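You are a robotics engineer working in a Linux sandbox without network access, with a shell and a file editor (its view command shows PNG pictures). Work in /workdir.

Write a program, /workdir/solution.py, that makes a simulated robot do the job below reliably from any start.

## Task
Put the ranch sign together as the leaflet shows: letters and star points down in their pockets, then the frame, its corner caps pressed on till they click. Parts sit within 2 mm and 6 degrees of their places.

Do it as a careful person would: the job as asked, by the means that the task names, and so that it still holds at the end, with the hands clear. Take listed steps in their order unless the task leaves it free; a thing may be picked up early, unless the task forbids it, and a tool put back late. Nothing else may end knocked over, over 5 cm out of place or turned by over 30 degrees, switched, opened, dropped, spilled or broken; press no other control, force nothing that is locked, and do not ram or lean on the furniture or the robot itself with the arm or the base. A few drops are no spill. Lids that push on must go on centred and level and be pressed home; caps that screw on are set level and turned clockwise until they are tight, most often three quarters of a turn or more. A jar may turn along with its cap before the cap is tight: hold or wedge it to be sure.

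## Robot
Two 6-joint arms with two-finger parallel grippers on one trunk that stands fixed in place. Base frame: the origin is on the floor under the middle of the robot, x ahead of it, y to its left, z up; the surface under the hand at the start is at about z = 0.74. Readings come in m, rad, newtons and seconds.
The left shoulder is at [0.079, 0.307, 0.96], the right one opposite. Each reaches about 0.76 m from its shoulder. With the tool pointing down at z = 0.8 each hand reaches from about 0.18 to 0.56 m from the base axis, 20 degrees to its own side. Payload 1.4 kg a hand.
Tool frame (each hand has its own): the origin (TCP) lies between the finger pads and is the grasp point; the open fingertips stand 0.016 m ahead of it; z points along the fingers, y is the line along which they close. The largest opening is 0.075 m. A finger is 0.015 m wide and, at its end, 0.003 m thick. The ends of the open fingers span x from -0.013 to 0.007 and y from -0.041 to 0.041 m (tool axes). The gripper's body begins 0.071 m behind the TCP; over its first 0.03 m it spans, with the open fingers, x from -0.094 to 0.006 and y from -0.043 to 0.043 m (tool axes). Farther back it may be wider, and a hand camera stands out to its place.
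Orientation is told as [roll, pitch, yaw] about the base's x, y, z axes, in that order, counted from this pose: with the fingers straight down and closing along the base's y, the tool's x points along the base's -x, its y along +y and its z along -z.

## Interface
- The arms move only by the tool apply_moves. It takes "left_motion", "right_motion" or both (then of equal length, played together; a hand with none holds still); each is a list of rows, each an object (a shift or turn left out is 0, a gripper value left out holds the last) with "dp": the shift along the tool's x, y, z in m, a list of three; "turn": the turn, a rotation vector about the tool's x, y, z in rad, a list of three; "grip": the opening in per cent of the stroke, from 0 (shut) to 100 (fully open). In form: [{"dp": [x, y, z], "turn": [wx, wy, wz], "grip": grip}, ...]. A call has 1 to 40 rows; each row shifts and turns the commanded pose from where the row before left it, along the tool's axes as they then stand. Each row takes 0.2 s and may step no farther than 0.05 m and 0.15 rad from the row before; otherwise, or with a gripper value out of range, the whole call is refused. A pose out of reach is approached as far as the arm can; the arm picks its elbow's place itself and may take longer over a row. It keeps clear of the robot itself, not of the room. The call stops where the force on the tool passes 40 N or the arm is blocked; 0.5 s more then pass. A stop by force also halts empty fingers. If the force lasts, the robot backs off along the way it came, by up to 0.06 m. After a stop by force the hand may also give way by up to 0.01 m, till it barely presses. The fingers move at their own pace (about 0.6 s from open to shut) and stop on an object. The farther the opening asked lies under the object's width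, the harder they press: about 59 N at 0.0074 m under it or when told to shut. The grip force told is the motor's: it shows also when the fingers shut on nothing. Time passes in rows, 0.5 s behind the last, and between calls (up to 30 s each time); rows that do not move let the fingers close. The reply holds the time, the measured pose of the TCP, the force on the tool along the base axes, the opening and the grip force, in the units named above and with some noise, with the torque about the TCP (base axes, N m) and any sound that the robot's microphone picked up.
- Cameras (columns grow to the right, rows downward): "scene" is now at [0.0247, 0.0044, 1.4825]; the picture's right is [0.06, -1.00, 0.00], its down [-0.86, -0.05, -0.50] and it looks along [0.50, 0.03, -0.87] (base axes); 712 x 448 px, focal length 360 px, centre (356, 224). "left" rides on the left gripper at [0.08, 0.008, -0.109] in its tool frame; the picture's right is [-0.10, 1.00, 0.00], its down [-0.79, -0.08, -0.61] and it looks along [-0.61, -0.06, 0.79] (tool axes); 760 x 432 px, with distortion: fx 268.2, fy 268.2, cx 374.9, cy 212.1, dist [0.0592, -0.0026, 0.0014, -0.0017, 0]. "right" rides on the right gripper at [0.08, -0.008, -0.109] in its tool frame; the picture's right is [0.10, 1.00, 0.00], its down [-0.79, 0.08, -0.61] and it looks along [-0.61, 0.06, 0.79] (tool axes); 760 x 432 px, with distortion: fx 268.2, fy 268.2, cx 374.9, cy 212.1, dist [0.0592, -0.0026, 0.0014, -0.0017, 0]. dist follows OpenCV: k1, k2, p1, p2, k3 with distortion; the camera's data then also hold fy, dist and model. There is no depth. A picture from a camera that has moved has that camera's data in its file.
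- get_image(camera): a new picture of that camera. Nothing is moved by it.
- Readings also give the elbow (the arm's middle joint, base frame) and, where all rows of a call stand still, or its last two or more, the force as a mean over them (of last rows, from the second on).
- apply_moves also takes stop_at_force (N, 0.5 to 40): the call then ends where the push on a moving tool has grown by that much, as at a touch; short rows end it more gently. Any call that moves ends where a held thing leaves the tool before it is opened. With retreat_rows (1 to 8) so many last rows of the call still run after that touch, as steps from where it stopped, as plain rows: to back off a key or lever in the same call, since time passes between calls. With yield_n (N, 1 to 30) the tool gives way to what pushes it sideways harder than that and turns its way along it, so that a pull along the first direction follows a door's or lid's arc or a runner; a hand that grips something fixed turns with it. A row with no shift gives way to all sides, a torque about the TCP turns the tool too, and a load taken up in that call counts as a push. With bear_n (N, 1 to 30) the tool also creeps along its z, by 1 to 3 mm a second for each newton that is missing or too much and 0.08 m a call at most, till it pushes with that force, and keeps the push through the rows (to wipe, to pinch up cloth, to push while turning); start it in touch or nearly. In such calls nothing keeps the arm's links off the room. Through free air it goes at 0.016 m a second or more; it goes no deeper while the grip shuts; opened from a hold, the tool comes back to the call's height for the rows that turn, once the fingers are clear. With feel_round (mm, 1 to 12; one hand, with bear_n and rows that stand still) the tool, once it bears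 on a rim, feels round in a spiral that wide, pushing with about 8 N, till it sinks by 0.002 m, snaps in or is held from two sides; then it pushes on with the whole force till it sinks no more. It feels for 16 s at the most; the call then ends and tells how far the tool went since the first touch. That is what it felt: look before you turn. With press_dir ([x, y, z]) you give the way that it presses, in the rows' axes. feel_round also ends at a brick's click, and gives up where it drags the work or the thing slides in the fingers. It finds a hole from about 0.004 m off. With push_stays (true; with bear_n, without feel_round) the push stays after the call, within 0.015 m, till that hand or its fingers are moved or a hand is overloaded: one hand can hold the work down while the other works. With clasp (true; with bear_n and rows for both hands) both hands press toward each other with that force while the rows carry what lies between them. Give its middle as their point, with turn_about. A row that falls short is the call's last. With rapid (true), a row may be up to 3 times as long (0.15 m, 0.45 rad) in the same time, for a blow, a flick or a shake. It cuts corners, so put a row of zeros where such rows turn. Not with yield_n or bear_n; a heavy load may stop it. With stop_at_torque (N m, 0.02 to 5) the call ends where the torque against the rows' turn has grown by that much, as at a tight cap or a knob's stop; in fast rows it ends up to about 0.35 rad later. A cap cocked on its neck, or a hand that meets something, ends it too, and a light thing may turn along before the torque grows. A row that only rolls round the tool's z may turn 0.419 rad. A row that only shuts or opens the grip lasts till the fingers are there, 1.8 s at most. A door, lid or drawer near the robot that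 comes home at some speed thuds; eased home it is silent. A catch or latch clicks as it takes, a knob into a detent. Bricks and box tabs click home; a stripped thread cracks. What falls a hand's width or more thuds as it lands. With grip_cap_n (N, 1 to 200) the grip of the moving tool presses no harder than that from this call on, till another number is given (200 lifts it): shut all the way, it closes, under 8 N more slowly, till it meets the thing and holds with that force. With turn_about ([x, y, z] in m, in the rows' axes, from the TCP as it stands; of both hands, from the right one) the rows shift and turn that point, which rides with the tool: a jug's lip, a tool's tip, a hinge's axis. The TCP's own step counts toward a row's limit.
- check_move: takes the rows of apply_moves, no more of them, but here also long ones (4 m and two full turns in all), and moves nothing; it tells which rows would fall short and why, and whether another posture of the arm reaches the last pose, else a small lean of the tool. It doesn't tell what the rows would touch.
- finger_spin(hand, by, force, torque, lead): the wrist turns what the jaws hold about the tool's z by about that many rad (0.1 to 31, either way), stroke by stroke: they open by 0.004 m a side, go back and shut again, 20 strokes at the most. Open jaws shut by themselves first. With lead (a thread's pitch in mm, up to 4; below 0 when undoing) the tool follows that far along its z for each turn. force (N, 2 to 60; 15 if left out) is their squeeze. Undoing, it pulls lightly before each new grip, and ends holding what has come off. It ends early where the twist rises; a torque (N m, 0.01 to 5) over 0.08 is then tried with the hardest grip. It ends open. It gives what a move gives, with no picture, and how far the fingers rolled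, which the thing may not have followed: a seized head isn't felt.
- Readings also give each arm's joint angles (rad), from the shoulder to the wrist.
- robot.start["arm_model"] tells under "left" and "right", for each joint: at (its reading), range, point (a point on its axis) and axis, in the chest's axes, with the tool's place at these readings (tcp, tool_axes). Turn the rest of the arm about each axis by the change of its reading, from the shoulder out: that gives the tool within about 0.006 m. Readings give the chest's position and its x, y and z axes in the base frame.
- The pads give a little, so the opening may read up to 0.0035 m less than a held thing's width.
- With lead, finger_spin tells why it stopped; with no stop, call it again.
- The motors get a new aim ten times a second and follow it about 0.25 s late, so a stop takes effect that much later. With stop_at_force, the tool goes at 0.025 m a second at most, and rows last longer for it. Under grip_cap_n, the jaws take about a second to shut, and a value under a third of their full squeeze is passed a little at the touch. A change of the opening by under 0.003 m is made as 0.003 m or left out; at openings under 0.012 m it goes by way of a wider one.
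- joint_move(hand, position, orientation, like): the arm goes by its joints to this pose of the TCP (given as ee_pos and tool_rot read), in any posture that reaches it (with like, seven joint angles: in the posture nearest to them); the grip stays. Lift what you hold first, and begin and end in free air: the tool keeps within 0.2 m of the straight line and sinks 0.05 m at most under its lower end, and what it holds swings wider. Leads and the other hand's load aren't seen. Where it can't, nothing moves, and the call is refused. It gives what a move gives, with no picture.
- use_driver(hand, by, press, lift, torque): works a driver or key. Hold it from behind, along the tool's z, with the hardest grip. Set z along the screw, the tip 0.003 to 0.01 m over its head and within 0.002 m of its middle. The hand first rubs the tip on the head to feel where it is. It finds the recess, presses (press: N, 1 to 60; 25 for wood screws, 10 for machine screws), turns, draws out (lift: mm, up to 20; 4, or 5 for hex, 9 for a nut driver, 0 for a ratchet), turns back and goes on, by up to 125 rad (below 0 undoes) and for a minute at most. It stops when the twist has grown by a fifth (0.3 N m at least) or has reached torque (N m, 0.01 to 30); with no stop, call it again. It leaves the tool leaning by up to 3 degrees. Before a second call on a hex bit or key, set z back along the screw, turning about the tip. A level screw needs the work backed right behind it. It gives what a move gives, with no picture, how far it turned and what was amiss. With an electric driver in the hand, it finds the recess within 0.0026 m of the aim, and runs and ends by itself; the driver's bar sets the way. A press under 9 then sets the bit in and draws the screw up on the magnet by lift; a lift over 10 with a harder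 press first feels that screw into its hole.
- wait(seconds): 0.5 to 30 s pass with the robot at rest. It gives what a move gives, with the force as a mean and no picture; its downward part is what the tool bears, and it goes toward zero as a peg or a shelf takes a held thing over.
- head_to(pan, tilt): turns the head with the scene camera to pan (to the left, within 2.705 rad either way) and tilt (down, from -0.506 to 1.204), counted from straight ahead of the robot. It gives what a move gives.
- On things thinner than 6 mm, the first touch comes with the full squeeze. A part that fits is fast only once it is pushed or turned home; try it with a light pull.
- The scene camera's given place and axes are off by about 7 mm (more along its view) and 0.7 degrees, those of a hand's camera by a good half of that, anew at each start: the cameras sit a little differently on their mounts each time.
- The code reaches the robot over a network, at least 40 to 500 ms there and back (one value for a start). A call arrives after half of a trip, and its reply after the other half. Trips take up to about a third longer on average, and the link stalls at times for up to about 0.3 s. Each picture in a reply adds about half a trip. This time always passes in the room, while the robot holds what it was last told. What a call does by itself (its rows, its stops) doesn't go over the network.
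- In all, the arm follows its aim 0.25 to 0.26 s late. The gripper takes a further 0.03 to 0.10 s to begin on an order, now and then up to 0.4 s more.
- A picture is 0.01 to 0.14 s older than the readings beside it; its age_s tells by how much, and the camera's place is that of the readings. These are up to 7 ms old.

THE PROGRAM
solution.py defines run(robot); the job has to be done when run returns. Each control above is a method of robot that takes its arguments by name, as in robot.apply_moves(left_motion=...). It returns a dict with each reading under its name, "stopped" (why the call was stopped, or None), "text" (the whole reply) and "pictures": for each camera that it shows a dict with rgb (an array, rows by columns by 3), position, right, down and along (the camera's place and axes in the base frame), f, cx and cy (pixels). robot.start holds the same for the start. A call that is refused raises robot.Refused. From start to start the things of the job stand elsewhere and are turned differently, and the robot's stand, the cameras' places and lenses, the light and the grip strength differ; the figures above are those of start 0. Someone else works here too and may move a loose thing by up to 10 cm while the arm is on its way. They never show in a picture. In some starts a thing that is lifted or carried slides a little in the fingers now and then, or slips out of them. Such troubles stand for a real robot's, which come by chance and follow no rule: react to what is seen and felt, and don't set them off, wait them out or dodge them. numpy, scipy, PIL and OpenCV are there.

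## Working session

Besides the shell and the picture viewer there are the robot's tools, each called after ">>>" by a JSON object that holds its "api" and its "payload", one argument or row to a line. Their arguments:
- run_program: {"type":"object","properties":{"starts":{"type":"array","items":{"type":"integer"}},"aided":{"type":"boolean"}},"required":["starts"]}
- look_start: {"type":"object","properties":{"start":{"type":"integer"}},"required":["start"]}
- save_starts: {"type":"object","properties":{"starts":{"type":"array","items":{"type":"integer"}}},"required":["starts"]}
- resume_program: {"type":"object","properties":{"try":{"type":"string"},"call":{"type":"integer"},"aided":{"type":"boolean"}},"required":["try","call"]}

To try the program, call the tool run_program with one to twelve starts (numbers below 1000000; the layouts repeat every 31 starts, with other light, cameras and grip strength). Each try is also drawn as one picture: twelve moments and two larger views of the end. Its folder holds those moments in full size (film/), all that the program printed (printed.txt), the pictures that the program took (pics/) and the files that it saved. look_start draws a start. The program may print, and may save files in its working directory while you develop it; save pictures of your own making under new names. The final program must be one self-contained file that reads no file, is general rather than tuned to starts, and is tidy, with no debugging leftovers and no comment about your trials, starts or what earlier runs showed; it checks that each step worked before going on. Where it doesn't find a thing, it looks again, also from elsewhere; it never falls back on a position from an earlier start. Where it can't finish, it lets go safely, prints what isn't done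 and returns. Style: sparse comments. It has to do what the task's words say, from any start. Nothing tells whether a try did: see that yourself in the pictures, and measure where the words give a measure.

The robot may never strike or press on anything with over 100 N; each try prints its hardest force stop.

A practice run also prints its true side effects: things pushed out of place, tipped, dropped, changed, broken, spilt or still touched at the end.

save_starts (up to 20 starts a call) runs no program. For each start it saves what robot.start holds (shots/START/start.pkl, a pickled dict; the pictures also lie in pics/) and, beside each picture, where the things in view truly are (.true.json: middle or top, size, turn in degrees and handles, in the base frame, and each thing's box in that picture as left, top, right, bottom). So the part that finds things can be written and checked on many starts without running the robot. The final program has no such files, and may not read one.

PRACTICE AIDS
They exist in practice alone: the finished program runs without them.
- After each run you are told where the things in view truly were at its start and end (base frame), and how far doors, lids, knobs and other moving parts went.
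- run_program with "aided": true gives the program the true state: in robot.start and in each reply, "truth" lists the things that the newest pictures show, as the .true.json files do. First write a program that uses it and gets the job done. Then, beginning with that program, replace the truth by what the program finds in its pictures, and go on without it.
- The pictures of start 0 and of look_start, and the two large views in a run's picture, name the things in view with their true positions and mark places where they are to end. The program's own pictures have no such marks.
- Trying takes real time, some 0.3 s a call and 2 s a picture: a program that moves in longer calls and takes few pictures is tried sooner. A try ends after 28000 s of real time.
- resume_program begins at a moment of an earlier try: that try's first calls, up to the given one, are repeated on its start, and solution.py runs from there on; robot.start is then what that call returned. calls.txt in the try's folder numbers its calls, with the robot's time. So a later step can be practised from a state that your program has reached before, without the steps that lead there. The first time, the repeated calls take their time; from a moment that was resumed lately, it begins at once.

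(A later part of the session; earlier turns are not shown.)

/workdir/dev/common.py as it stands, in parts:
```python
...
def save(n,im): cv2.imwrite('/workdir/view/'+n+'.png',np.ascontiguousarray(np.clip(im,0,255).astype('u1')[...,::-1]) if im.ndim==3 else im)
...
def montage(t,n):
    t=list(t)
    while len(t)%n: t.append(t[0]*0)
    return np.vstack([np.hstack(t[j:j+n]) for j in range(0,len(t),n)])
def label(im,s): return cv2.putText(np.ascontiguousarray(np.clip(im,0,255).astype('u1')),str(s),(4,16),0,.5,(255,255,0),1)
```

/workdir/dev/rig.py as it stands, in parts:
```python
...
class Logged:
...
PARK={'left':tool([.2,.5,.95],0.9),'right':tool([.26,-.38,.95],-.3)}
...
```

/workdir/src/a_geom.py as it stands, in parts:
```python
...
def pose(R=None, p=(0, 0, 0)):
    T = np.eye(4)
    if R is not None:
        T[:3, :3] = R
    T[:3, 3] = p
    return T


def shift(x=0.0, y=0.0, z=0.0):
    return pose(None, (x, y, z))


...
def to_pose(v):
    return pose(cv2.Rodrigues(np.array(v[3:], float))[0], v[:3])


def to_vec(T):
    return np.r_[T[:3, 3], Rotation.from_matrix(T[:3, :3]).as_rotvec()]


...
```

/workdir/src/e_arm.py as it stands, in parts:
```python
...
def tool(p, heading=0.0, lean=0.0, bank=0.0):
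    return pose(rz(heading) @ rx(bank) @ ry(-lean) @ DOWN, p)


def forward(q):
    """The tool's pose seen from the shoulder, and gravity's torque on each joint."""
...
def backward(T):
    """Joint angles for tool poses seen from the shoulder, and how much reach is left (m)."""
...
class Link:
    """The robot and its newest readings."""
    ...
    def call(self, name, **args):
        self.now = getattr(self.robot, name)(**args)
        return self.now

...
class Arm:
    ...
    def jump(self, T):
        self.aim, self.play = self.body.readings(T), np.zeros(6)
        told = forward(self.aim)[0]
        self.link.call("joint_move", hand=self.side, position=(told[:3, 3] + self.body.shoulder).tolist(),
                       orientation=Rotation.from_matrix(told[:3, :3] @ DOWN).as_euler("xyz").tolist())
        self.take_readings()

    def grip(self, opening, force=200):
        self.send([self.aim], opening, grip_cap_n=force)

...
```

View /workdir/start0/pics/000_scene.png

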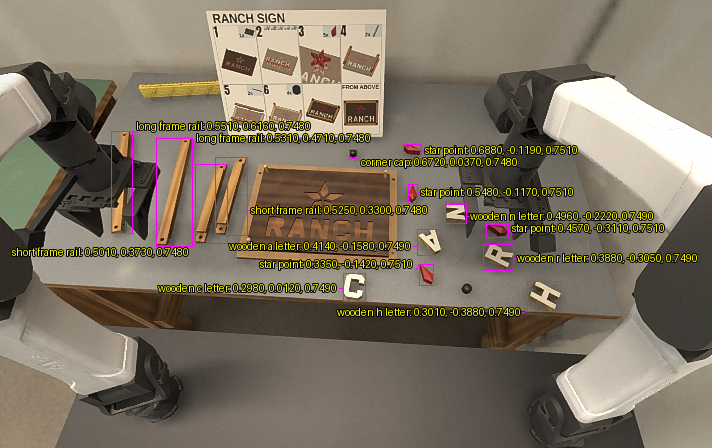

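```bash
cd /workdir; ls runs | tail -20; ls runs/010_start4 runs/010_start4/pics | head -80; cat runs/010_start4/printed.txt; cat runs/010_start24/printed.txt
```

```text
002_start1
004_start0
005_start0
006_start0
006_start4
007_start11
007_start12
007_start17
007_start19
007_start2
007_start26
007_start6
007_start7
008_start18
008_start29
009_start3
010_start24
010_start28
010_start4
runs/010_start4:
calls.txt
film
film.png
log.pkl
pics
printed.txt
solution.py

runs/010_start4/pics:
000_left.json
000_left.png
000_right.json
000_right.png
000_scene.json
000_scene.png
004_scene.json
004_scene.png
006_right.json
006_right.png
009_right.json
009_right.png
011_right.json
011_right.png
014_right.json
014_right.png
018_right.json
018_right.png
023_right.json
023_right.png
026_right.json
026_right.png
034_right.json
034_right.png
039_right.json
039_right.png
041_right.json
041_right.png
050_right.json
050_right.png
053_right.json
053_right.png
055_right.json
055_right.png
064_right.json
064_right.png
067_right.json
067_right.png
072_right.json
072_right.png
081_right.json
081_right.png
084_right.json
084_right.png
092_right.json
092_right.png
096_right.json
096_right.png
099_right.json
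099_right.png
107_right.json
107_right.png
110_right.json
110_right.png
112_right.json
112_right.png
120_right.json
120_right.png
123_right.json
123_right.png
board [0.385  0.05   0.7575]
hand True
cal 0.82 [-2.97 -5.52 -1.61  2.67  0.82 -1.79]
cal 0.79 [ 0.89  1.51 -0.26  0.25 -0.05 -0.35]
cal 0.87 [-1.01 -2.66  0.82  0.43 -0.33 -0.04]
cal 0.81 [ 0.76 -0.03 -0.16  0.22 -0.01  0.19]
pick letter R lean 20 board False 0.74 [ 2.54  1.62 -0.08  0.13  0.02 -0.49]
  down [ 0.22  0.08 -0.34  0.25 -0.35  0.45] True [ 0.22  0.08 -0.34  0.25 -0.35  0.45]
  held 0.037 0.64 [ 0.97 -1.21  0.13  0.98 -0.32 -0.06]
hover [ 2.42 -3.68 11.72  0.22 -0.5   0.17] b0.68 p0.67 slip 0.4/0.5
near False [ 2.27 -0.62  0.43 -0.06 -0.34 -0.43] b0.78 p0.67 slip 0.2/0.2 51.9
   step [ 1.94 -1.09 -1.07  0.02 -0.28 -0.32] [-1.0, -2.2, 1.4]
   step [ 2.04 -0.89 -1.37  0.02 -0.28 -0.32] [-0.8, -0.8, 4.2]
   step [ 1.87 -0.94 -1.87  0.13 -0.34 -0.28] [-0.5, -1.2, 4.4]
down [ 2.19 -0.65  0.11  0.08 -0.26 -0.38] b0.80 p0.66 slip 0.0/0.1 56.8 [-0.5, -1.2, 4.4]
hover [ 5.75 -2.56 13.3  -0.08 -0.97 -0.71] b0.77 p0.65 slip 0.1/0.2
near False [ 2.   -1.67  0.37 -0.1  -0.19 -0.06] b0.77 p0.66 slip 0.1/0.1 67.7
    [] 
down [-0.02  1.09 -4.77  0.73  0.21  0.43] b0.74 p0.69 slip 0.1/0.2 87.1 [-4.2, -4.7, 8.2]
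hover [-0.    1.2  -4.54  0.95  0.27  0.45] b0.75 p0.69 slip 0.1/0.2
near False [ 3.99 -0.74  1.52 -0.2   1.13 -0.94] b0.79 p0.34 slip 0.9/1.5 98.1
   STOP stopped in row 3 (right hand): the force on the tool passed its limit at 40 N (the readings are from after the stop); the commanded pose is now the me
    ['stops so far: 1, the hardest at 40 N', 'stopped in row 3 (right hand): the force on the tool passed its limit at 40 N (the readings are from after the stop); the commanded pose is now the measured one'] 
down [-3.64 -4.25  1.05  0.54  2.41 -0.1 ] b0.72 p0.01 slip 5.7/0.4 103.9 [0.2, 1.1, 1.2]
pick letter A lean 10 board True 0.74 [-0.7  -0.46 -0.23 -0.02 -0.01  0.43]
  down [-2.1   1.78  1.52  0.13 -0.24 -0.02] False [ 0.77  0.71 -1.39  0.71 -0.04  0.17]
  held 0.0403 0.51 [ 0.34  3.32 -2.72  0.52 -0.33  1.95]
hover [ 2.13 -0.53 10.92  0.12 -0.6  -0.34] b0.70 p0.33 slip 0.3/0.2
near False [-0.02  0.64  4.46  0.37 -0.14 -0.33] b0.70 p0.31 slip 0.1/0.1 136.7
   step [-1.51  0.34 -1.95  0.17  0.25 -0.25] [-0.8, -0.8, 0.2]
   step [-1.1   0.13 -2.74  0.17  0.25 -0.25] [0.5, -0.8, 3.2]
   step [-1.01  0.43 -3.04  0.17  0.25 -0.25] [-0.5, -0.1, 6.2]
down [-0.66 -0.16 -2.28  0.24  0.08 -0.31] b0.67 p0.29 slip 0.1/0.1 141.4 [-0.5, -0.1, 6.2]
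hover [ 1.37 -2.33 11.74 -0.24 -0.23 -0.45] b0.70 p0.34 slip 0.1/0.2
near False [-0.22 -0.22  3.58 -0.09  0.16 -0.  ] b0.66 p0.34 slip 0.1/0.1 152.6
    ['stops so far: 1, the hardest at 40 N'] 
down [-1.21  0.54 -1.26  1.03  1.92  0.07] b0.67 p0.27 slip 0.1/0.1 171.6 [-1.5, -2.2, 7.3]
hover [ 3.78 -2.48  1.06  0.24  0.63 -0.09] b0.67 p0.33 slip 0.1/0.1
near False [ 1.93  0.55  5.58  0.13  0.07 -0.66] b0.68 p0.13 slip 1.1/0.3 182.8
    ['stops so far: 1, the hardest at 40 N'] 
down [143.14  -3.56 -54.57   1.36   1.49  -2.6 ] b0.66 p0.05 slip 214.4/1.0 202.2 [-2.6, -2.5, 8.7]
real 284 cpu 8
board [0.385  0.     0.7575]
hand True
cal 0.8 [-1.36  0.62  0.9  -0.32 -1.37  1.79]
cal 0.84 [ 0.77  1.26 -1.12  0.09  0.07 -0.28]
cal 0.82 [-0.46 -2.35  0.22  0.11 -0.16 -0.34]
cal 0.81 [1.33 0.11 0.6  0.14 0.15 0.36]
pick letter R lean 10 board False 0.67 [-1.92  6.72 -0.4   0.02 -0.03  0.35]
  down [-0.61 -0.16  0.4   0.39 -0.08 -0.23] True [-0.61 -0.16  0.4   0.39 -0.08 -0.23]
  held 0.051 0.67 [-1.27  0.49 -2.03  1.5   1.6  -1.48]
hover [ 3.1  -5.5   5.52 -0.26 -1.09  0.61] b0.74 p0.57 slip 0.2/0.2
near False [-0.9  -1.23  2.6  -0.46 -0.29  0.58] b0.79 p0.57 slip 0.1/0.2 37.9
   step [ 0.08 -1.38 -1.33 -0.49 -0.37  0.48] [0.4, -1.1, 3.7]
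   step [-0.26 -1.86 -1.43 -0.49 -0.31  0.59] [-0.2, 1.0, 4.2]
   step [-0.16 -1.86 -1.92 -0.49 -0.31  0.59] [1.2, -0.3, 6.9]
down [-0.33 -1.74 -0.79 -0.42 -0.38  0.56] b0.79 p0.57 slip 0.0/0.1 41.1 [1.2, -0.3, 6.9]
hover [ 1.23 -2.49 11.32 -1.26 -1.2   0.96] b0.80 p0.61 slip 0.3/0.4
near False [-1.65 -0.37  4.54  0.43  0.16 -0.38] b0.76 p0.55 slip 0.2/0.4 48.8
    [] 
down [-6.45  0.99 -0.89  1.71  3.27 -0.96] b0.66 p0.36 slip 1.2/3.5 67.9 [-2.1, -3.1, 7.4]
hover [ 8.96 -3.7   1.78  0.93 -2.68 -0.57] b0.71 p0.60 slip 2.0/2.8
near False [ 0.99 -1.5   2.99  0.29 -0.15  1.14] b0.70 p0.14 slip 1.1/0.8 75.5
    [] 
down [-1.47 -0.86 -0.66  2.04  5.82  2.01] b0.64 p0.18 slip 0.5/0.1 94.0 [0.7, 2.6, 11.1]
pick letter A lean 0 board True 0.74 [ 0.49 -0.3  -0.17 -0.02 -0.02  0.12]
  down [-1.89 -0.89  2.55  0.01  1.26  0.35] True [ 0.57 -0.44 -0.11 -0.28  0.14  0.25]
  held 0.0161 0.13 [-0.16  0.95 -1.96 -0.8  -0.15 -2.54]
hover [27.12 -5.41 -1.15 -1.69 -5.98  0.26] b0.71 p0.13 slip 0.3/0.9
near False [14.57 -0.55 -1.18 -0.42 -2.67  1.2 ] b0.61 p0.15 slip 0.3/0.8 118.3
   step [15.22 -0.26 -1.93 -0.22 -2.87  1.19] [2.2, -9.2, 1.9]
   step [15.52  0.02 -2.62 -0.23 -2.75  1.19] [3.0, -8.3, 5.9]
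   step [15.31  0.02 -2.82 -0.23 -2.75  1.19] [2.0, -8.7, 7.3]
down [14.6   0.12 -1.74 -0.12 -2.47  0.69] b0.60 p0.13 slip 0.4/0.5 122.1 [2.0, -8.7, 7.3]
hover [21.34 -3.2  -1.62 -0.8  -4.27 -0.46] b0.60 p0.15 slip 0.4/0.7
near False [-1.75  0.99  5.46  0.13  0.13  1.02] b0.63 p0.09 slip 0.3/0.6 130.4
    [] 
down [-8.03  4.78 -2.51  1.46  5.18  0.96] b0.62 p0.12 slip 0.3/0.1 149.2 [-1.7, -2.3, 8.1]
hover [-7.95  4.76 -1.81  1.86  4.76  1.39] b0.62 p0.13 slip 0.4/0.4
near False [-1.37 -1.63  4.81 -0.04  0.15  0.48] b0.73 p0.12 slip 0.1/0.3 157.2
    [] 
real 287 cpu 9
Traceback (most recent call last):
  File "solution.py", line 5, in run
    try: job(g)
         ~~~^^^
  File "solution.py", line 27, in job
    E,s=measure(arm,bench,G); print('down',s,link.now['clock'],arm.reading('contact_force'))
        ~~~~~~~^^^^^^^^^^^^^
  File "/workdir/dev/rig.py", line 58, in measure
    s=Sight(bench,arm); b=s.board(2); f=s.in_hand(sig); slip=mmdeg(inv(arm.grasp)@f.T); arm.grasp=f.T
                                                             ~~~~~^^^^^^^^^^^^^^^^^^^^
  File "/workdir/dev/rig.py", line 21, in mmdeg
    def mmdeg(T): return (to_vec(T)/spread(1,1,1,1,1,1)).round(2)
                          ~~~~~~^^^
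  File "/workdir/src/a_geom.py", line 58, in to_vec
    return np.r_[T[:3, 3], Rotation.from_matrix(T[:3, :3]).as_rotvec()]
                           ~~~~~~~~~~~~~~~~~~~~^^^^^^^^^^^
  File "scipy/spatial/transform/_rotation.pyx", line 1143, in scipy.spatial.transform._rotation.Rotation.from_matrix
ValueError: Non-positive determinant (left-handed or null coordinate frame) in rotation matrix 0: [[6755328.0426 -590659.3434 -422236.5948]
 [-601441.4295   52590.4104   37588.0981]
 [-411750.2709   35997.2886   25743.6621]].
```

```bash
cd /workdir; cat > dev/t1.py <<'E'
from common import *
import sys
def mont(run,idx,n=2,scale=1,roi=None):
    t=[]
    for i in idx:
        f=glob.glob(f'/workdir/runs/{run}/pics/{i:03d}_*.png')[0]
        im=cv2.imread(f)[...,::-1]
        if roi: im=im[roi[1]:roi[3],roi[0]:roi[2]]
        im=cv2.resize(im,None,fx=scale,fy=scale,interpolation=cv2.INTER_CUBIC)
        t.append(label(im,i))
    save('a',montage(t,n))
if __name__=='__main__':
    mont(sys.argv[1],[int(a) for a in sys.argv[2].split(',')],*[eval(a) for a in sys.argv[3:]])
E
python dev/t1.py 010_start4 34,53,84,96 2 2 "(200,100,560,380)"; cat runs/010_start4/calls.txt | head -60
```

```text
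1 2.1 s joint_move
2 3.3 s joint_move
3 4.9 s head_to
4 5.2 s get_image
5 8.8 s apply_moves
6 9.2 s get_image
7 12.4 s apply_moves
8 12.8 s get_image
9 15.9 s apply_moves
10 16.3 s get_image
11 19.4 s apply_moves
12 19.8 s get_image
13 29.2 s apply_moves
14 30.7 s apply_moves
15 31.1 s get_image
16 33.3 s apply_moves
17 35.1 s apply_moves
18 36.8 s apply_moves
19 37.2 s get_image
20 43.2 s apply_moves
21 43.6 s get_image
22 45.4 s apply_moves
23 46.7 s apply_moves
24 48.0 s apply_moves
25 49.3 s apply_moves
26 50.6 s apply_moves
27 51.9 s apply_moves
28 52.3 s get_image
29 54.1 s apply_moves
30 55.4 s apply_moves
31 56.8 s apply_moves
32 57.1 s get_image
33 59.0 s apply_moves
34 59.4 s get_image
35 61.2 s apply_moves
36 62.5 s apply_moves
37 63.8 s apply_moves
38 65.1 s apply_moves
39 66.4 s apply_moves
40 67.7 s apply_moves
41 68.1 s get_image
42 87.1 s apply_moves
43 87.5 s get_image
44 89.4 s apply_moves
45 89.8 s get_image
46 91.6 s apply_moves
47 92.9 s apply_moves
48 94.2 s apply_moves
49 95.5 s apply_moves
50 96.8 s apply_moves
51 98.1 s apply_moves
52 98.5 s get_image
53 103.9 s apply_moves
54 104.3 s get_image
55 106.4 s apply_moves
56 108.3 s apply_moves
57 111.7 s apply_moves
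58 112.1 s get_image
59 114.3 s apply_moves
60 115.6 s apply_moves
```

View /workdir/view/a.png

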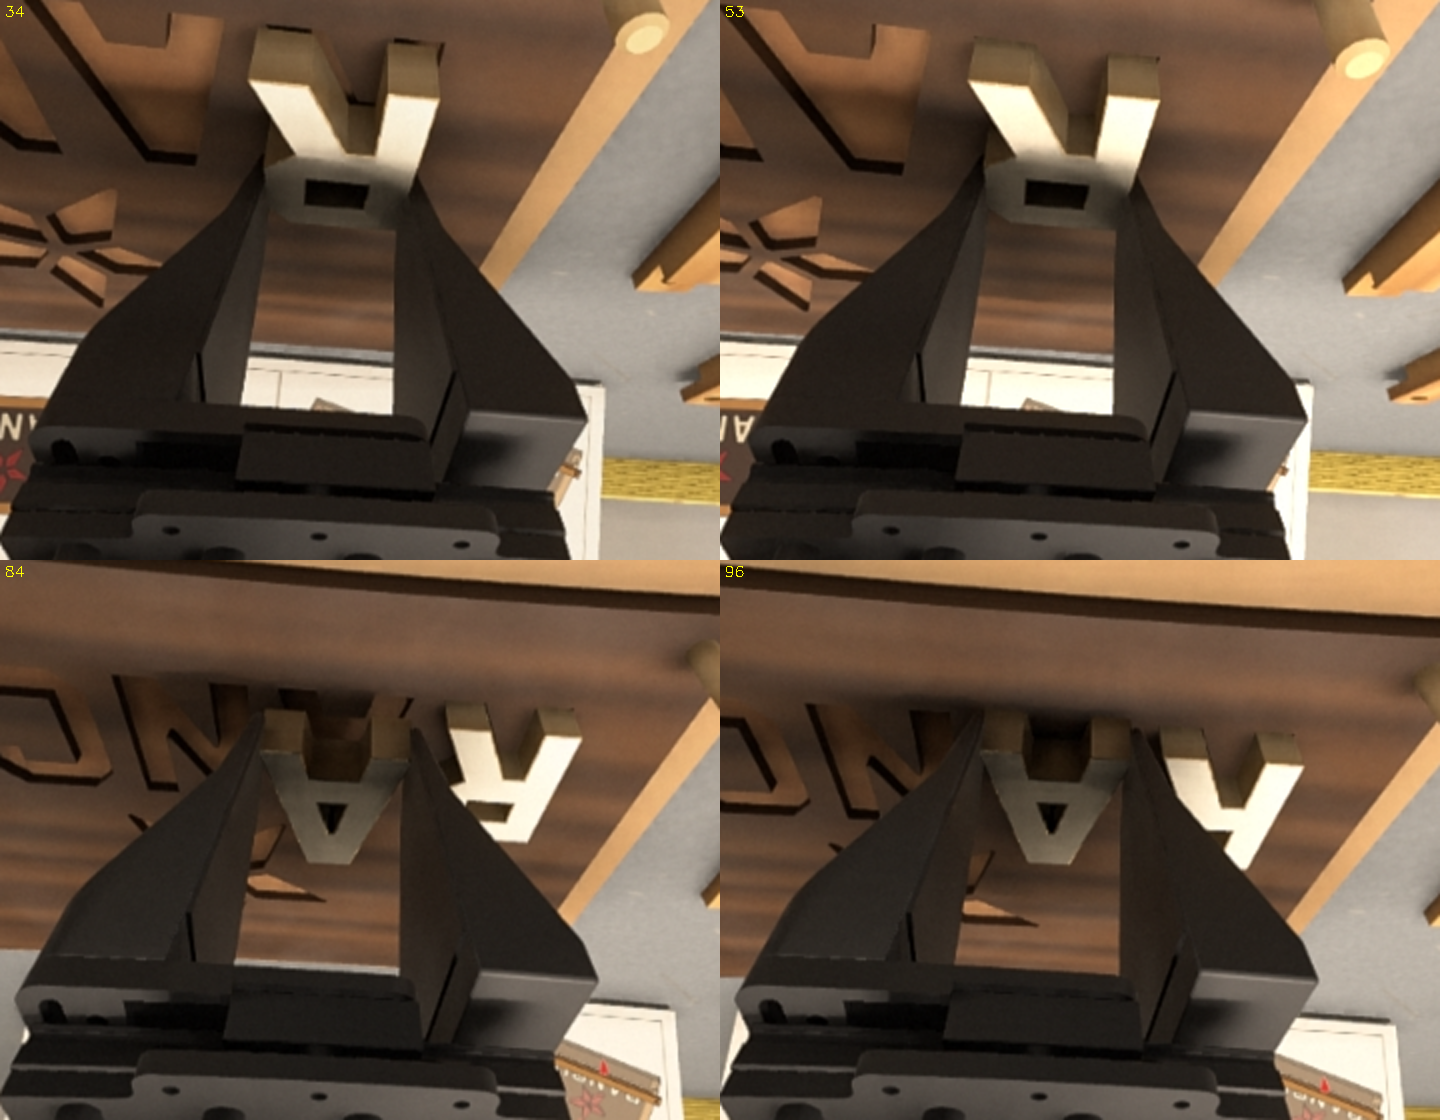

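```bash
cd /workdir; cat > dev/j1.py <<'E'
from common import *
SH={'left':np.array([.06,.3,.96]),'right':np.array([.06,-.3,.96])}
def jac(q):
    T=forward(q)[0]; J=[]
    for d in 1e-6*np.eye(6):
        U=forward(q+d)[0]; J.append(np.r_[U[:3,3]-T[:3,3],Rotation.from_matrix(U[:3,:3]@T[:3,:3].T).as_rotvec()]/1e-6)
    return np.array(J).T
def trace(run,h='right'):
    L=pickle.load(open(f'/workdir/runs/{run}/log.pkl','rb')); C=None; out=[]
    for i,l in enumerate(L):
        r=l['reply']; a=l['args']
        if l['name']=='joint_move' and a['hand']==h: C=pose(Rotation.from_euler('xyz',a['orientation']).as_matrix()@DOWN,a['position'])
        elif l['name']=='apply_moves' and h+'_motion' in a:
            if C is None: continue
            for row in a[h+'_motion']: C=C@to_pose(list(row.get('dp',[0]*3))+list(row.get('turn',[0]*3)))
            if 'bear_n' in a: C=None; continue
        else: continue
        T=pose(Rotation.from_euler('xyz',r[h+'_tool_rot']).as_matrix()@DOWN,r[h+'_ee_pos'])
        if r['stopped']: C=T; continue
        q=backward(shift(*-SH[h])@T)[0]; aim=backward(shift(*-SH[h])@C)[0]
        out.append((i,q,aim,np.r_[r[h+'_contact_force'],r[h+'_wrist_torque']],r['clock'],len(a.get(h+'_motion',[]))))
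    return out
if __name__=='__main__':
    rows=[]
    for run in ('010_start4','010_start24','010_start28'):
        o=trace(run); rows+=o
        if run=='010_start4':
            for a,b in zip(o,o[1:]): print(b[0],b[5],'dq',((b[1]-a[1])*1e3).round().astype(int),'lead',((b[2]-b[1])*1e3).round().astype(int),'tau',(jac(b[1]).T@b[3]).round(2))
    D=np.array([r[2]-r[1] for r in rows]); Tq=np.array([jac(r[1]).T@r[3] for r in rows])
    for j in range(6): print(j,np.polyfit(D[:,j],Tq[:,j],1),np.corrcoef(D[:,j],Tq[:,j])[0,1])
E
cd dev; python j1.py
```

```text
4 12 dq [1188  564 -476 -100    5   84] lead [  0  17 -10  -8  -3   2] tau [ 0.07  0.16  0.52  0.41  0.   -0.01]
6 8 dq [ -73  273 -248  -39   40  652] lead [ -6  13  -7 -10   9   9] tau [ 0.21  0.43  0.84  0.62  0.01 -0.1 ]
8 9 dq [  56 -236  508 -828  -10 -635] lead [  4 -16   1  -3   0  -8] tau [ 0.19 -0.07 -0.85 -0.6   0.07  0.05]
10 9 dq [  66  242 -516  833   16 -631] lead [  5   5   6  -3   2 -12] tau [-0.02  0.4   0.69  0.44  0.02  0.06]
12 40 dq [-1076  -742  1197  -371  -324  2357] lead [  1 -12   5  -2  -7  14] tau [ 0.05  0.1   0.1   0.02  0.04 -0.02]
13 3 dq [-53 -12  69 -39 -17 123] lead [ 0  6  2  3 -6  8] tau [ 0.12 -0.07  0.28  0.32  0.09 -0.08]
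15 5 dq [   7  167   61 -220   -3    9] lead [ 9  2  6 -2 -3 15] tau [-0.07 -0.13  0.02  0.13 -0.08 -0.03]
16 1 dq [ 1 -1  4 -4  0  5] lead [ 8  3  2  1 -3 10] tau [ 0.12 -0.25 -0.17  0.05  0.18 -0.02]
17 4 dq [  4 -95 -31 109   0   2] lead [  4 -17  -9  11  -3   8] tau [-0.2   0.4   0.26 -0.09 -0.17  0.02]
19 24 dq [ 1270   981 -1678   424    57  -858] lead [ 1 21 -8  1  4 -9] tau [-0.01 -0.06 -0.    0.04 -0.03  0.01]
21 2 dq [ -5  37 -41 -11   4  -9] lead [-7  7  2 -6  5 -7] tau [ 0.31 -0.32 -0.54 -0.46  0.06  0.09]
22 2 dq [ -4 -19  46  -7   4   7] lead [ -4 -22   3  -2   4   9] tau [-0.34  0.22  0.1  -0.03 -0.17 -0.06]
23 2 dq [  1  -1 -17   7   3  -1] lead [  0  19 -25  15   5   3] tau [-0.37  0.58  0.91  0.76 -0.15 -0.15]
24 2 dq [ 4  4 -1 -1 -1  0] lead [ 0 16  0 -4  5  9] tau [ 0.01  0.13  0.6   0.66  0.01 -0.11]
25 2 dq [ -6  13 -17   5   5   1] lead [ -4   5  13 -11   1  -8] tau [-0.25  0.58  0.51  0.27 -0.08 -0.  ]
26 2 dq [  6  -7  17  -6 -17   8] lead [  2 -36  25 -16  -3   1] tau [ 0.22  0.21 -0.66 -0.94  0.08  0.14]
28 2 dq [ 1 -4 13 -9  0  1] lead [  1   6  20 -21  -3   0] tau [-0.15 -0.27  0.33  0.57 -0.05 -0.11]
29 2 dq [ 0  0  0 -1  0  0] lead [  2  11  28 -35  -3   0] tau [ 0.15 -1.87 -0.74  0.25  0.05 -0.06]
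30 2 dq [ 1  1  0 -1 -2  0] lead [  0  17  36 -48  -1   1] tau [-0.12 -1.92 -0.73  0.31 -0.11 -0.07]
32 3 dq [  0 -16 -28  58  -2   5] lead [  4 -23  -5  -7  -4   4] tau [-0.17  0.73  0.5   0.15 -0.08 -0.08]
34 2 dq [ -2   7   2 -53  18 -12] lead [ -4  26 -16   1   3 -11] tau [-0.03  1.59  2.06  1.55  0.03 -0.22]
35 2 dq [ -4  21 -10  27 -14   8] lead [-2 16 -7  3 -6  2] tau [ 0.24  0.48  1.21  1.18  0.07 -0.16]
36 2 dq [ 5 -2  9 -6  8  1] lead [  4 -23  12 -13   6  -1] tau [-0.06  0.19 -0.16 -0.3  -0.01  0.03]
37 2 dq [ -6 -11  13 -13  -3 -13] lead [ -1 -18 -14  -2  -7  -4] tau [ 0.46  0.6   0.13 -0.2   0.13  0.05]
38 2 dq [  6   5 -40  27   0   7] lead [ 6 15  4 -7 -8  7] tau [-0.36  0.7   1.08  0.91 -0.1  -0.18]
39 2 dq [ -2  -3  47 -33  -3   1] lead [  3 -19  10  -9  -9   7] tau [ 0.06 -0.41 -0.88 -0.8   0.01  0.08]
0 [-15.8399   0.0177] -0.22079051040402062
1 [-7.4247  0.0635] -0.18037843367085965
2 [-28.0394   0.0845] -0.515196075270871
3 [6.8501 0.1745] 0.13625861380715884
4 [0.3612 0.0051] 0.01838135175093492
5 [-4.5492  0.0024] -0.3646710799571206
```

```bash
cd /workdir/dev; cat > j2.py <<'E'
from j1 import *
L=pickle.load(open('/workdir/runs/010_start4/log.pkl','rb'))
for i,q,aim,F,c,n in trace('010_start4')[8:]:
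    r=L[i]['reply']; T=forward(q)[0]
    print(i,'q',q.round(3),'read',r['right_joint angles'],'slack',round(backward(T)[1],3),'F',F)
print(L[23]['reply']['text']); print(L[23]['args'])
E
python j2.py; cat f5.py f6.py; sed -n 1,60p ../runs/005_start0/solution.py
```

```text
16 q [-0.245  0.222  2.568  0.439 -0.293  1.885] read [-0.246, 0.222, 0.0, 2.567, 0.44, 1.864, 1.885] slack 0.312 F [ 0.2   0.6   1.5   0.09  0.03 -0.01]
17 q [-0.241  0.126  2.537  0.548 -0.293  1.887] read [-0.241, 0.126, 0.0, 2.536, 0.55, 1.864, 1.888] slack 0.304 F [ 0.   -1.   -2.4  -0.03 -0.02  0.01]
19 q [ 1.029  1.107  0.859  0.972 -0.236  1.029] read [1.03, 1.11, 0.0, 0.853, 0.976, 1.806, 1.03] slack 0.024 F [-0.1  -0.1   0.2  -0.03 -0.02 -0.03]
21 q [ 1.024  1.145  0.818  0.961 -0.232  1.02 ] read [1.023, 1.145, 0.0, 0.819, 0.962, 1.801, 1.021] slack 0.021 F [ 0.5   2.    0.   -0.04 -0.03 -0.02]
22 q [ 1.02   1.125  0.864  0.955 -0.228  1.028] read [1.019, 1.124, 0.0, 0.866, 0.953, 1.798, 1.026] slack 0.025 F [ 0.6  -0.4  -0.5   0.01 -0.07  0.04]
23 q [ 1.02   1.124  0.847  0.962 -0.224  1.026] read [1.021, 1.124, 0.0, 0.845, 0.963, 1.796, 1.026] slack 0.024 F [-1.   -3.   -0.1  -0.02 -0.02  0.01]
24 q [ 1.024  1.128  0.846  0.961 -0.226  1.026] read [1.025, 1.129, 0.0, 0.845, 0.962, 1.796, 1.026] slack 0.023 F [-1.4  -2.3   0.7  -0.02  0.02  0.01]
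25 q [ 1.018  1.141  0.829  0.966 -0.22   1.027] read [1.019, 1.141, 0.0, 0.827, 0.967, 1.792, 1.026] slack 0.022 F [-0.3  -1.2  -0.8   0.03 -0.03 -0.05]
26 q [ 1.024  1.134  0.846  0.959 -0.237  1.035] read [1.025, 1.134, 0.0, 0.845, 0.96, 1.808, 1.035] slack 0.023 F [ 1.7   3.5  -1.8   0.04 -0.02  0.02]
28 q [ 1.025  1.13   0.859  0.95  -0.237  1.036] read [1.026, 1.131, 0.0, 0.857, 0.951, 1.808, 1.035] slack 0.025 F [-1.   -2.2   1.4  -0.02  0.01  0.01]
29 q [ 1.025  1.131  0.86   0.949 -0.237  1.036] read [1.025, 1.133, 0.0, 0.857, 0.949, 1.808, 1.035] slack 0.025 F [-0.8  -0.8   4.2  -0.08  0.06  0.01]
30 q [ 1.026  1.132  0.859  0.948 -0.239  1.036] read [1.026, 1.133, 0.0, 0.857, 0.949, 1.81, 1.035] slack 0.025 F [-0.5  -1.2   4.4  -0.13  0.   -0.01]
32 q [ 1.026  1.115  0.831  1.006 -0.241  1.041] read [1.026, 1.115, 0.0, 0.831, 1.007, 1.812, 1.042] slack 0.022 F [ 0.   -0.8  -1.3   0.03 -0.04  0.05]
34 q [ 1.024  1.122  0.833  0.953 -0.224  1.028] read [1.025, 1.122, 0.0, 0.833, 0.955, 1.796, 1.03] slack 0.023 F [-3.3  -5.5  -1.1   0.06  0.01 -0.01]
35 q [ 1.02   1.143  0.824  0.98  -0.237  1.036] read [1.021, 1.141, 0.0, 0.826, 0.977, 1.806, 1.035] slack 0.022 F [-3.1  -4.1   0.7   0.04 -0.03 -0.01]
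36 q [ 1.026  1.14   0.833  0.973 -0.229  1.037] read [1.026, 1.14, 0.0, 0.833, 0.972, 1.799, 1.037] slack 0.022 F [ 0.9   1.2  -0.8  -0.03  0.03  0.02]
37 q [ 1.02   1.129  0.845  0.96  -0.232  1.023] read [1.019, 1.129, 0.0, 0.846, 0.96, 1.803, 1.023] slack 0.023 F [-0.2   1.3  -1.5  -0.01 -0.02  0.  ]
38 q [ 1.026  1.135  0.805  0.987 -0.232  1.03 ] read [1.026, 1.133, 0.0, 0.808, 0.986, 1.803, 1.03] slack 0.02 F [-1.4  -3.7  -0.2   0.05 -0.01  0.03]
39 q [ 1.024  1.132  0.852  0.955 -0.235  1.031] read [1.025, 1.131, 0.0, 0.855, 0.953, 1.805, 1.031] slack 0.024 F [ 1.8   3.   -0.3  -0.04  0.02  0.04]
clock: 48.0
left_ee_pos: [0.2007, 0.5019, 0.9504]
left_tool_rot: [0.009, 0.0, 0.904]
left_contact_force: [0.8, 0.5, -0.1]
left_wrist_torque: [0.02, 0.01, 0.0]
left_gripper_width: 0.075
left_grip_force: 0.0
left_joint angles: [-0.949, 0.075, 0.0, 1.866, 1.199, 1.58, -0.045]
left_elbow: [0.083, 0.332, 1.223]
right_ee_pos: [0.3404, 0.1563, 0.79]
right_tool_rot: [0.068, -0.298, -0.04]
right_contact_force: [-1.0, -3.0, -0.1]
right_wrist_torque: [-0.02, -0.02, 0.01]
right_gripper_width: 0.037
right_grip_force: 57.4
right_joint angles: [1.021, 1.124, 0.0, 0.845, 0.963, 1.796, 1.026]
right_elbow: [0.1951, -0.08, 1.074]
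right joints allow a turn about the tool's z of: [0.873, -0.698]
chest position: [0.0, 0.0, 0.9601]
chest axes: [[1.0, 0.0, 0.0], [0.0, 1.0, 0.0], [0.0, 0.0, 1.0]]
head pan, tilt: [0.0, 0.949]
{'right_motion': [{'dp': [0.005372713201664742, 0.0007967919633281584, 0.0077405235103890635], 'turn': [0.012284395650735429, 0.013442472520184653, -0.016293311408919497]}, {'dp': [0, 0, 0]}]}
from common import *
import base0
L=pickle.load(open(glob.glob('runs/009_*')[0]+'/log.pkl','rb'))
for l in L[5:]:
    o=[l.get('tag','').ljust(6)]
    for h in('left','right'):
        r=l['reply']; C=l['cmd'][h]
        o+=[(C[:3,3]*1000).round(1),(Rotation.from_matrix(C[:3,:3]@base0.DOWN).as_euler('xyz')*1000).round(0).astype(int),(np.array(r[h+'_ee_pos'])*1000).round(1),(np.array(r[h+'_tool_rot'])*1000).round(0).astype(int),'|']
    print(*o)
from common import *
import base0
D=[]
for run in ('005_start0','006_start0','006_start4'):
    L=pickle.load(open(f'runs/{run}/log.pkl','rb')); last={}
    for l in L:
        if l['name'] not in('apply_moves','joint_move') or 'cmd' not in l: continue
        for h in('left','right'):
            B=shift(*-base0.BASE[h]); q,sl=backward(B@base0.reading(l['reply'],h)); qc,sl=backward(B@l['cmd'][h])
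            assert abs(forward(q)[0]-B@base0.reading(l['reply'],h)).max()<2e-3
            if h in last and (h+'_motion' in l['args'] or l['args'].get('hand')==h) and sl>.006: D.append(np.c_[qc-q,qc-last[h],forward(q)[1],q])
            last[h]=qc
D=np.array(D); print(D.shape)
for j in range(6):
    d=D[:,j]; d=d[(abs(d[:,1])>.06)&(abs(D[:,:,0]).max(1)<.06)]; sg=np.sign(d[:,1]); A=np.c_[np.ones(len(d)),d[:,2],sg,sg*abs(d[:,2])]
    x=least_squares(lambda x:(A@x-d[:,0])/.003,np.zeros(4),loss='soft_l1').x
    print(j,len(d),(x*1000).round(2),'res',round(1000*np.std(A@x-d[:,0]),1),'tau',d[:,2].min().round(2),d[:,2].max().round(2))
print((abs(D[:,:,0]).max(1)<.06).astype(int)); print(D[10:16,:,0],D[10:16,:,3])
import sys; sys.path.insert(0,'/workdir/dev')
from base0 import *
def run(robot):
    g=Rig(robot)
    try: job(g)
    finally: g.save()
def job(g):
    print(g.r.get('truth'))
    g.jump('left',tool([.2,.62,.95],1.2)); g.jump('right',tool([.2,-.62,.95],-1.2))
    g.call('head_to',pan=0.,tilt=.95); g.pic('scene','survey')
    truth=g.robot.start['truth']; truth=truth['things'] if isinstance(truth,dict) else truth
    h='left'
    views=[([.45,.11,.90],0,0),([.5,.11,.86],0,0),([.50,.11,.83],0,0),([.5,.2,.81],0,0),([.49,.14,.81],0,0),([.48,.07,.81],0,0),([.46,.02,.82],-.4,0),
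           ([.42,.11,.82],0,0),([.42,.22,.81],0,0),([.42,.0,.81],0,0),([.55,.2,.82],0,.2),([.57,.11,.82],0,.3),([.6,.22,.82],0,.35),([.5,.0,.83],-1.2,0),([.5,.08,.82],-1.57,0),([.42,.08,.82],-1.57,0),
           ([.45,.2,.83],1.3,0),([.5,.26,.82],1.3,0),([.46,.35,.83],0,0),([.43,.35,.80],0,0),([.47,.38,.82],1.4,0),([.4,.47,.81],0,0),([.4,.47,.81],1.4,0),([.4,.3,.80],-1.4,0),([.35,.4,.79],0,0.3)]
    for p,y,l in views:
        T=tool(p,y,l); q=ik(h,T)
        if q is None or abs(q[5])>2: print('skip',p,y,l); continue
        r=g.move(h,T); g.pic(h,'board'); print(p,y,l,r['stopped'],q,ik(h,reading(r,h))-q)
    g.move(h,tool([.4,.4,.86],0),grip=0); g.move(h,tool([.3,.5,.83],0),hold=2);g.pic(h,'shut')
    for w in (15,30,45,60,80,100):
        r=g.grip(h,w); g.pic(h,'w%d'%w); print(w,r[h+'_gripper_width'],r['clock'])
    g.move(h,tool([.2,.62,.95],1.2))
    h='right'
    g.move(h,tool([.35,-.3,.9]))
    for t in truth:
        c=np.array(t['centre']); d=c-BASE[h]; a=np.arctan2(d[1],d[0])
        if np.hypot(*d[:2])>.52 or 'rail' in t['name']: continue
        for dy,off,z in ((0,.03,.80),(1.3,0.0,.80),(-1.3,0.05,.80)):
            T=tool([c[0]+off*np.cos(a+dy),c[1]+off*np.sin(a+dy),z],a+dy,0); q=ik(h,T)
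            if q is None: print('skip',t['name']); continue
            r=g.move(h,T); g.pic(h,t['name']); print(t['name'],r['stopped'],q,ik(h,reading(r,h))-q)
    g.move(h,tool([.35,-.3,.9]))
    for p,y,l in [([.35,-.05,.85],.5,0),([.45,.0,.84],.8,0.),([.5,.05,.83],.7,0.3),([.42,.05,.82],0,0.1),([.42,.05,.82],2,0.),([.5,-.05,.82],1.6,0.),([.5,.14,.82],.8,0.6)]:
        T=tool(p,y,l); q=ik(h,T)
        if q is None or abs(q[5])>2: print('skip',p,y,l); continue
        r=g.move(h,T); g.pic(h,'board'); print(p,y,l,r['stopped'],q,ik(h,reading(r,h))-q)
```

```bash
cd /workdir; cat runs/009_start3/solution.py; cat > dev/j3.py <<'E'
from j1 import *
for h in ('left','right'):
    o=trace('009_start3',h)
    print(h,o[3][1])
    for a in o[3:48]: print(a[0],a[5],'aim',((a[2]-o[3][2])*1e3).round(1),'q',((a[1]-o[3][1])*1e3).round(1),'lead',((a[2]-a[1])*1e3).round().astype(int))
    break
E
cd dev; python j3.py
```

```text
import sys; sys.path.insert(0,'/workdir/dev')
from base0 import *
def run(robot):
    g=Rig(robot)
    try: job(g)
    finally: g.save()
def qrows(g,h,Q):
    rows=[]
    for q in Q:
        T=fk(h,q); d=inv(g.cmd[h])@T; g.cmd[h]=T
        rows.append(dict(dp=d[:3,3].tolist(),turn=Rot.from_matrix(d[:3,:3]).as_rotvec().tolist()))
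    return rows
def job(g):
    g.jump('left',tool([.2,.5,.95],0.9)); g.jump('right',tool([.26,-.38,.95],-.3))
    g.call('head_to',pan=0.,tilt=.95); g.pic('scene','survey')
    TL,TR=tool([.45,.25,.84],0.,0.1),tool([.55,-.2,.84],0.3,0.5)
    g.jump('left',TL); g.jump('right',TR)
    q0={'left':ik('left',TL),'right':ik('right',TR)}
    def go(offs,tag):
        g.call('apply_moves',**{h+'_motion':qrows(g,h,[q0[h]+o*np.array([1,1,-1,1,1,1]) for o in offs]) for h in q0}); g.log[-1]['tag']=tag
    def wait(t): g.call('wait',seconds=t); g.log[-1]['tag']='wait'
    def st(a,b,tag,n):
        for k in range(n):
            for h,r in(('left',a),('right',b)):
                g.cmd[h]=g.cmd[h]@pose(Rot.from_rotvec(r.get('turn',[0,0,0])).as_matrix(),r.get('dp',[0,0,0]))
            g.call('apply_moves',left_motion=[a],right_motion=[b]); g.log[-1]['tag']=tag
    st(dict(turn=[0,0,.03]),dict(turn=[.03,0,0]),'pre',1)
    st(dict(turn=[0,0,.002]),dict(turn=[.002,0,0]),'rz/rx',22)
    st(dict(turn=[0,.03,0]),dict(dp=[0,.01,0]),'pre',1)
    st(dict(turn=[0,.002,0]),dict(dp=[0,.0003,0]),'ry/y',22)
    st(dict(dp=[0,0,.012]),dict(dp=[.01,0,0]),'pre',1)
    st(dict(dp=[0,0,.0003]),dict(dp=[.0003,0,0]),'z/x',22)
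left [-0.1236  0.6273  1.5407  0.8687  0.0065 -0.1   ]
7 1 aim [0. 0. 0. 0. 0. 0.] q [0. 0. 0. 0. 0. 0.] lead [ 1  9 -6  3  6 10]
8 1 aim [-0.2  0.  -0.   0.   0.   1.8] q [-1.7  0.1  0.2 -0.1  1.9  1.3] lead [ 2  9 -7  3  4 11]
9 1 aim [-0.4  0.1 -0.1  0.   0.   3.6] q [-1.7  0.5 -0.4  0.1  1.9  1.3] lead [ 2  9 -6  3  4 12]
10 1 aim [-0.6  0.1 -0.1  0.1  0.1  5.4] q [-5.   4.5 -8.8  3.7  3.8  3. ] lead [ 5  5  2 -1  2 12]
11 1 aim [-0.8  0.1 -0.2  0.1  0.1  7.2] q [-2.   5.2 -7.4  2.5  2.9 10. ] lead [2 4 1 0 3 7]
12 1 aim [-1.   0.1 -0.2  0.1  0.1  9. ] q [-1.7  3.9 -5.9  0.2  3.1 10.2] lead [ 2  5 -1  3  3  9]
13 1 aim [-1.3  0.2 -0.3  0.1  0.1 10.8] q [-1.7  3.9 -5.9  0.2  3.1 10.2] lead [ 1  5 -1  3  3 11]
14 1 aim [-1.5  0.2 -0.3  0.1  0.1 12.5] q [-1.7  3.9 -5.9  0.2  3.1 10.2] lead [ 1  5 -1  3  3 12]
15 1 aim [-1.7  0.2 -0.4  0.2  0.2 14.3] q [-1.7  3.9 -5.8  0.2  2.8 13.2] lead [ 1  5 -1  3  3 11]
16 1 aim [-1.9  0.3 -0.4  0.2  0.2 16.1] q [-1.7  3.9 -5.8  0.2  2.8 13.2] lead [ 1  5 -1  3  3 13]
17 1 aim [-2.1  0.3 -0.4  0.2  0.2 17.9] q [-1.   4.  -6.4  0.6  2.7 14. ] lead [ 0  5  0  2  3 14]
18 1 aim [-2.3  0.3 -0.5  0.2  0.2 19.7] q [-2.5  4.1 -6.1  0.3  2.6 14.4] lead [ 1  5 -1  3  3 15]
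19 1 aim [-2.5  0.3 -0.5  0.2  0.2 21.5] q [-3.   5.  -7.5  1.9  3.4 24.8] lead [1 4 1 1 2 7]
20 1 aim [-2.7  0.3 -0.6  0.2  0.3 23.3] q [-3.   5.  -7.5  1.9  3.4 24.8] lead [1 4 1 1 2 8]
21 1 aim [-2.9  0.4 -0.6  0.3  0.3 25.1] q [-3.   5.  -7.5  1.9  3.4 24.8] lead [ 1  5  1  1  3 10]
22 1 aim [-3.1  0.4 -0.6  0.3  0.3 26.9] q [-3.   5.4 -8.1  2.1  3.4 24.9] lead [ 1  4  1  1  3 12]
23 1 aim [-3.3  0.4 -0.7  0.3  0.3 28.7] q [-3.   5.4 -8.1  2.1  3.4 24.9] lead [ 1  4  1  1  3 14]
24 1 aim [-3.5  0.4 -0.7  0.3  0.4 30.5] q [-3.   5.4 -8.1  2.1  3.4 24.9] lead [ 0  4  1  1  3 16]
25 1 aim [-3.8  0.5 -0.7  0.3  0.4 32.3] q [-3.3  3.2 -5.9  1.   3.3 36.5] lead [ 0  6 -1  2  3  6]
26 1 aim [-4.   0.5 -0.8  0.3  0.4 34.1] q [-3.3  3.2 -5.9  1.   3.3 36.5] lead [ 0  6 -1  2  3  8]
27 1 aim [-4.2  0.5 -0.8  0.3  0.4 35.8] q [-3.3  3.2 -5.9  1.   3.3 36.5] lead [ 0  6 -1  2  3  9]
28 1 aim [-4.4  0.5 -0.8  0.4  0.4 37.6] q [-3.2  3.7 -6.3  0.9  3.3 36.6] lead [ 0  6 -1  2  3 11]
29 1 aim [ -3.7  28.6 -44.9  46.3  -1.2  37.9] q [ -3.4  18.4 -30.   32.8   2.4  41.2] lead [  1  19 -21  16   2   7]
30 1 aim [ -3.7  30.5 -47.8  49.4  -1.3  38. ] q [ -2.1  26.7 -40.6  42.2   2.   40.5] lead [ -1  13 -14  10   2   7]
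31 1 aim [ -3.6  32.4 -50.8  52.4  -1.4  38. ] q [ -2.   26.6 -41.4  42.1   2.1  40.6] lead [ -1  15 -16  13   2   7]
32 1 aim [ -3.6  34.3 -53.8  55.5  -1.5  38. ] q [ -2.   26.6 -41.4  42.1   2.1  40.6] lead [ -1  17 -19  16   2   7]
33 1 aim [ -3.6  36.2 -56.8  58.6  -1.6  38. ] q [ -1.4  34.6 -54.9  53.7   2.7  41.2] lead [-1 11 -8  8  1  7]
34 1 aim [ -3.5  38.1 -59.8  61.6  -1.7  38. ] q [ -2.7  35.7 -56.8  55.4   2.6  41.9] lead [ 0 11 -9  9  1  6]
35 1 aim [ -3.5  40.  -62.8  64.7  -1.8  38.1] q [ -2.7  35.7 -56.8  55.4   2.6  41.9] lead [  0  13 -12  12   1   6]
36 1 aim [ -3.4  41.9 -65.7  67.8  -1.9  38.1] q [ -2.6  36.1 -57.5  55.6   2.6  41.9] lead [  0  15 -15  15   1   6]
37 1 aim [ -3.4  43.9 -68.7  70.9  -2.   38.1] q [ -1.2  39.4 -63.5  65.3   2.   45.3] lead [ -1  14 -12   8   2   3]
38 1 aim [ -3.3  45.8 -71.7  73.9  -2.1  38.1] q [ -1.6  40.2 -65.1  66.2   2.   44.9] lead [ -1  15 -13  11   2   3]
39 1 aim [ -3.3  47.7 -74.8  77.   -2.3  38.1] q [ -1.6  38.5 -63.   63.7   2.1  44.9] lead [ -1  18 -18  16   1   3]
40 1 aim [ -3.3  49.6 -77.8  80.1  -2.4  38.2] q [ -2.5  46.7 -74.5  72.1   1.9  44.1] lead [  0  12 -10  11   1   4]
41 1 aim [ -3.2  51.6 -80.8  83.2  -2.5  38.2] q [ -1.6  46.8 -74.2  72.6   1.8  45. ] lead [ -1  14 -13  13   1   3]
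42 1 aim [ -3.2  53.5 -83.8  86.3  -2.6  38.2] q [ -1.6  46.8 -74.2  72.6   1.8  45. ] lead [ -1  16 -16  16   1   3]
43 1 aim [ -3.1  55.5 -86.8  89.3  -2.7  38.2] q [ -1.3  52.5 -83.1  83.9   1.3  45.2] lead [ -1  12 -10   8   2   3]
44 1 aim [ -3.1  57.4 -89.9  92.4  -2.8  38.3] q [ -1.3  53.1 -84.6  84.8   1.3  45.2] lead [ -1  13 -12  10   2   3]
45 1 aim [ -3.1  59.3 -92.9  95.5  -2.9  38.3] q [ -1.3  53.1 -84.6  84.8   1.3  45.2] lead [ -1  15 -15  14   1   3]
46 1 aim [ -3.   61.3 -95.9  98.6  -3.   38.3] q [ -1.2  53.5 -85.3  85.    1.3  45.3] lead [ -1  17 -17  16   1   3]
47 1 aim [ -3.   63.2 -99.  101.7  -3.1  38.3] q [ -1.3  55.9 -90.4  92.7   1.   45.2] lead [ -1  16 -15  12   2   3]
48 1 aim [  -2.9   65.2 -102.   104.8   -3.2   38.4] q [ -1.3  56.3 -91.   93.    1.   45.3] lead [ -1  18 -17  15   1   3]
49 1 aim [  -2.9   67.2 -105.1  107.9   -3.3   38.4] q [ -1.5  56.3 -91.1  93.    1.   45. ] lead [  0  20 -20  18   1   3]
50 1 aim [  -2.8   69.1 -108.1  110.9   -3.4   38.4] q [  -0.9   65.3 -103.3  101.1    0.7   45.6] lead [ -1  13 -11  13   2   3]
51 1 aim [  -2.8   71.1 -111.2  114.    -3.5   38.4] q [  -0.9   66.7 -104.8  103.3    0.6   45.6] lead [ -1  14 -13  13   2   3]
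```

```bash
cd /workdir; cp solution.py dev/exp010.py; cat > solution.py <<'E'
import sys; sys.path.insert(0,'/workdir/dev')
from rig import *
def run(robot):
    g=Logged(robot)
    try: job(g)
    finally: g.save()
def job(robot):
    seed=int(os.getcwd().split('start')[-1]); rng=np.random.default_rng(seed)
    link=Link(robot); arms={h:Arm(link,h) for h in PARK}
    def both(paths,tag):
        m={}
        for h,P in paths.items():
            a=arms[h]; m[h+'_motion']=[]
            for q in P:
                s=to_vec(inv(forward(a.aim)[0])@forward(q)[0]); a.aim=q
                m[h+'_motion'].append(dict(dp=s[:3].tolist(),turn=s[3:].tolist()))
        robot.tag=tag; link.call('apply_moves',**m)
    for rad,lean in ((.40,0),(.52,.35))[::1 if seed%2 else -1]:
        for h,a in arms.items(): a.jump(tool([.06+rad,.3*a.sign,.84],rng.uniform(-.6,.6),lean))
        q0={h:a.aim.copy() for h,a in arms.items()}
        for k in range(18):
            n=(2,4,8)[k%3]; P={}; S={}
            for h,a in arms.items():
                S[h]=np.where(abs(a.aim-q0[h])>.03,np.sign(q0[h]-a.aim),rng.choice([-1,1],6))
                d=S[h]*rng.uniform(.045,.06,6)*[.6,1,1,1,1,1]
                P[h]=[a.aim+d*s for s in np.arange(1,n+1)/n]
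            both(P,f'n{n}'); robot.tag='wait'; link.call('wait',seconds=.5)
            both({h:[a.aim+S[h]*d*s for s in (.5,1)] for h,a in arms.items() for d in [rng.uniform(.003,.015,6)]},'more')
    a=arms['left']; arms['right'].jump(PARK['right'])
    b=[t for t in robot.start['truth'] if 'board' in t['name']]; print(b)
    bx,by={4:(.385,.05),24:(.385,0),28:(.435,0),3:(.435,0)}[seed%31]
    for p,lean in (((bx+.03,by+.09),0),((bx+.05,by+.09),.5)):
        a.jump(tool([*p,.80],-.3,lean)); a.grip(0)
        C=forward(a.aim)[0]
        def to(D,tag,n=2):
            A=forward(a.aim)[0]; w=to_vec(inv(A)@D)
            both({'left':[backward(A@to_pose(w*s))[0] for s in np.arange(1,n+1)/n]},tag)
        for k in range(16):
            C=shift(z=-.006)@C; to(C,'press')
            if link.now['left_contact_force'][2]>16: break
        for d in ((.008,0),(.016,0),(0,0),(-.008,0),(-.016,0),(0,0),(0,.008),(0,.016),(0,0),(0,-.008),(0,-.016),(0,0)): to(shift(*d)@C,'shear')
        for w in np.vstack([np.eye(3),-np.eye(3)]): to(C@to_pose(np.r_[0,0,0,w*.05]),'twist'); to(C,'twist')
        to(shift(z=.09)@C,'lift',6)
E
```

```text
(no output)
```

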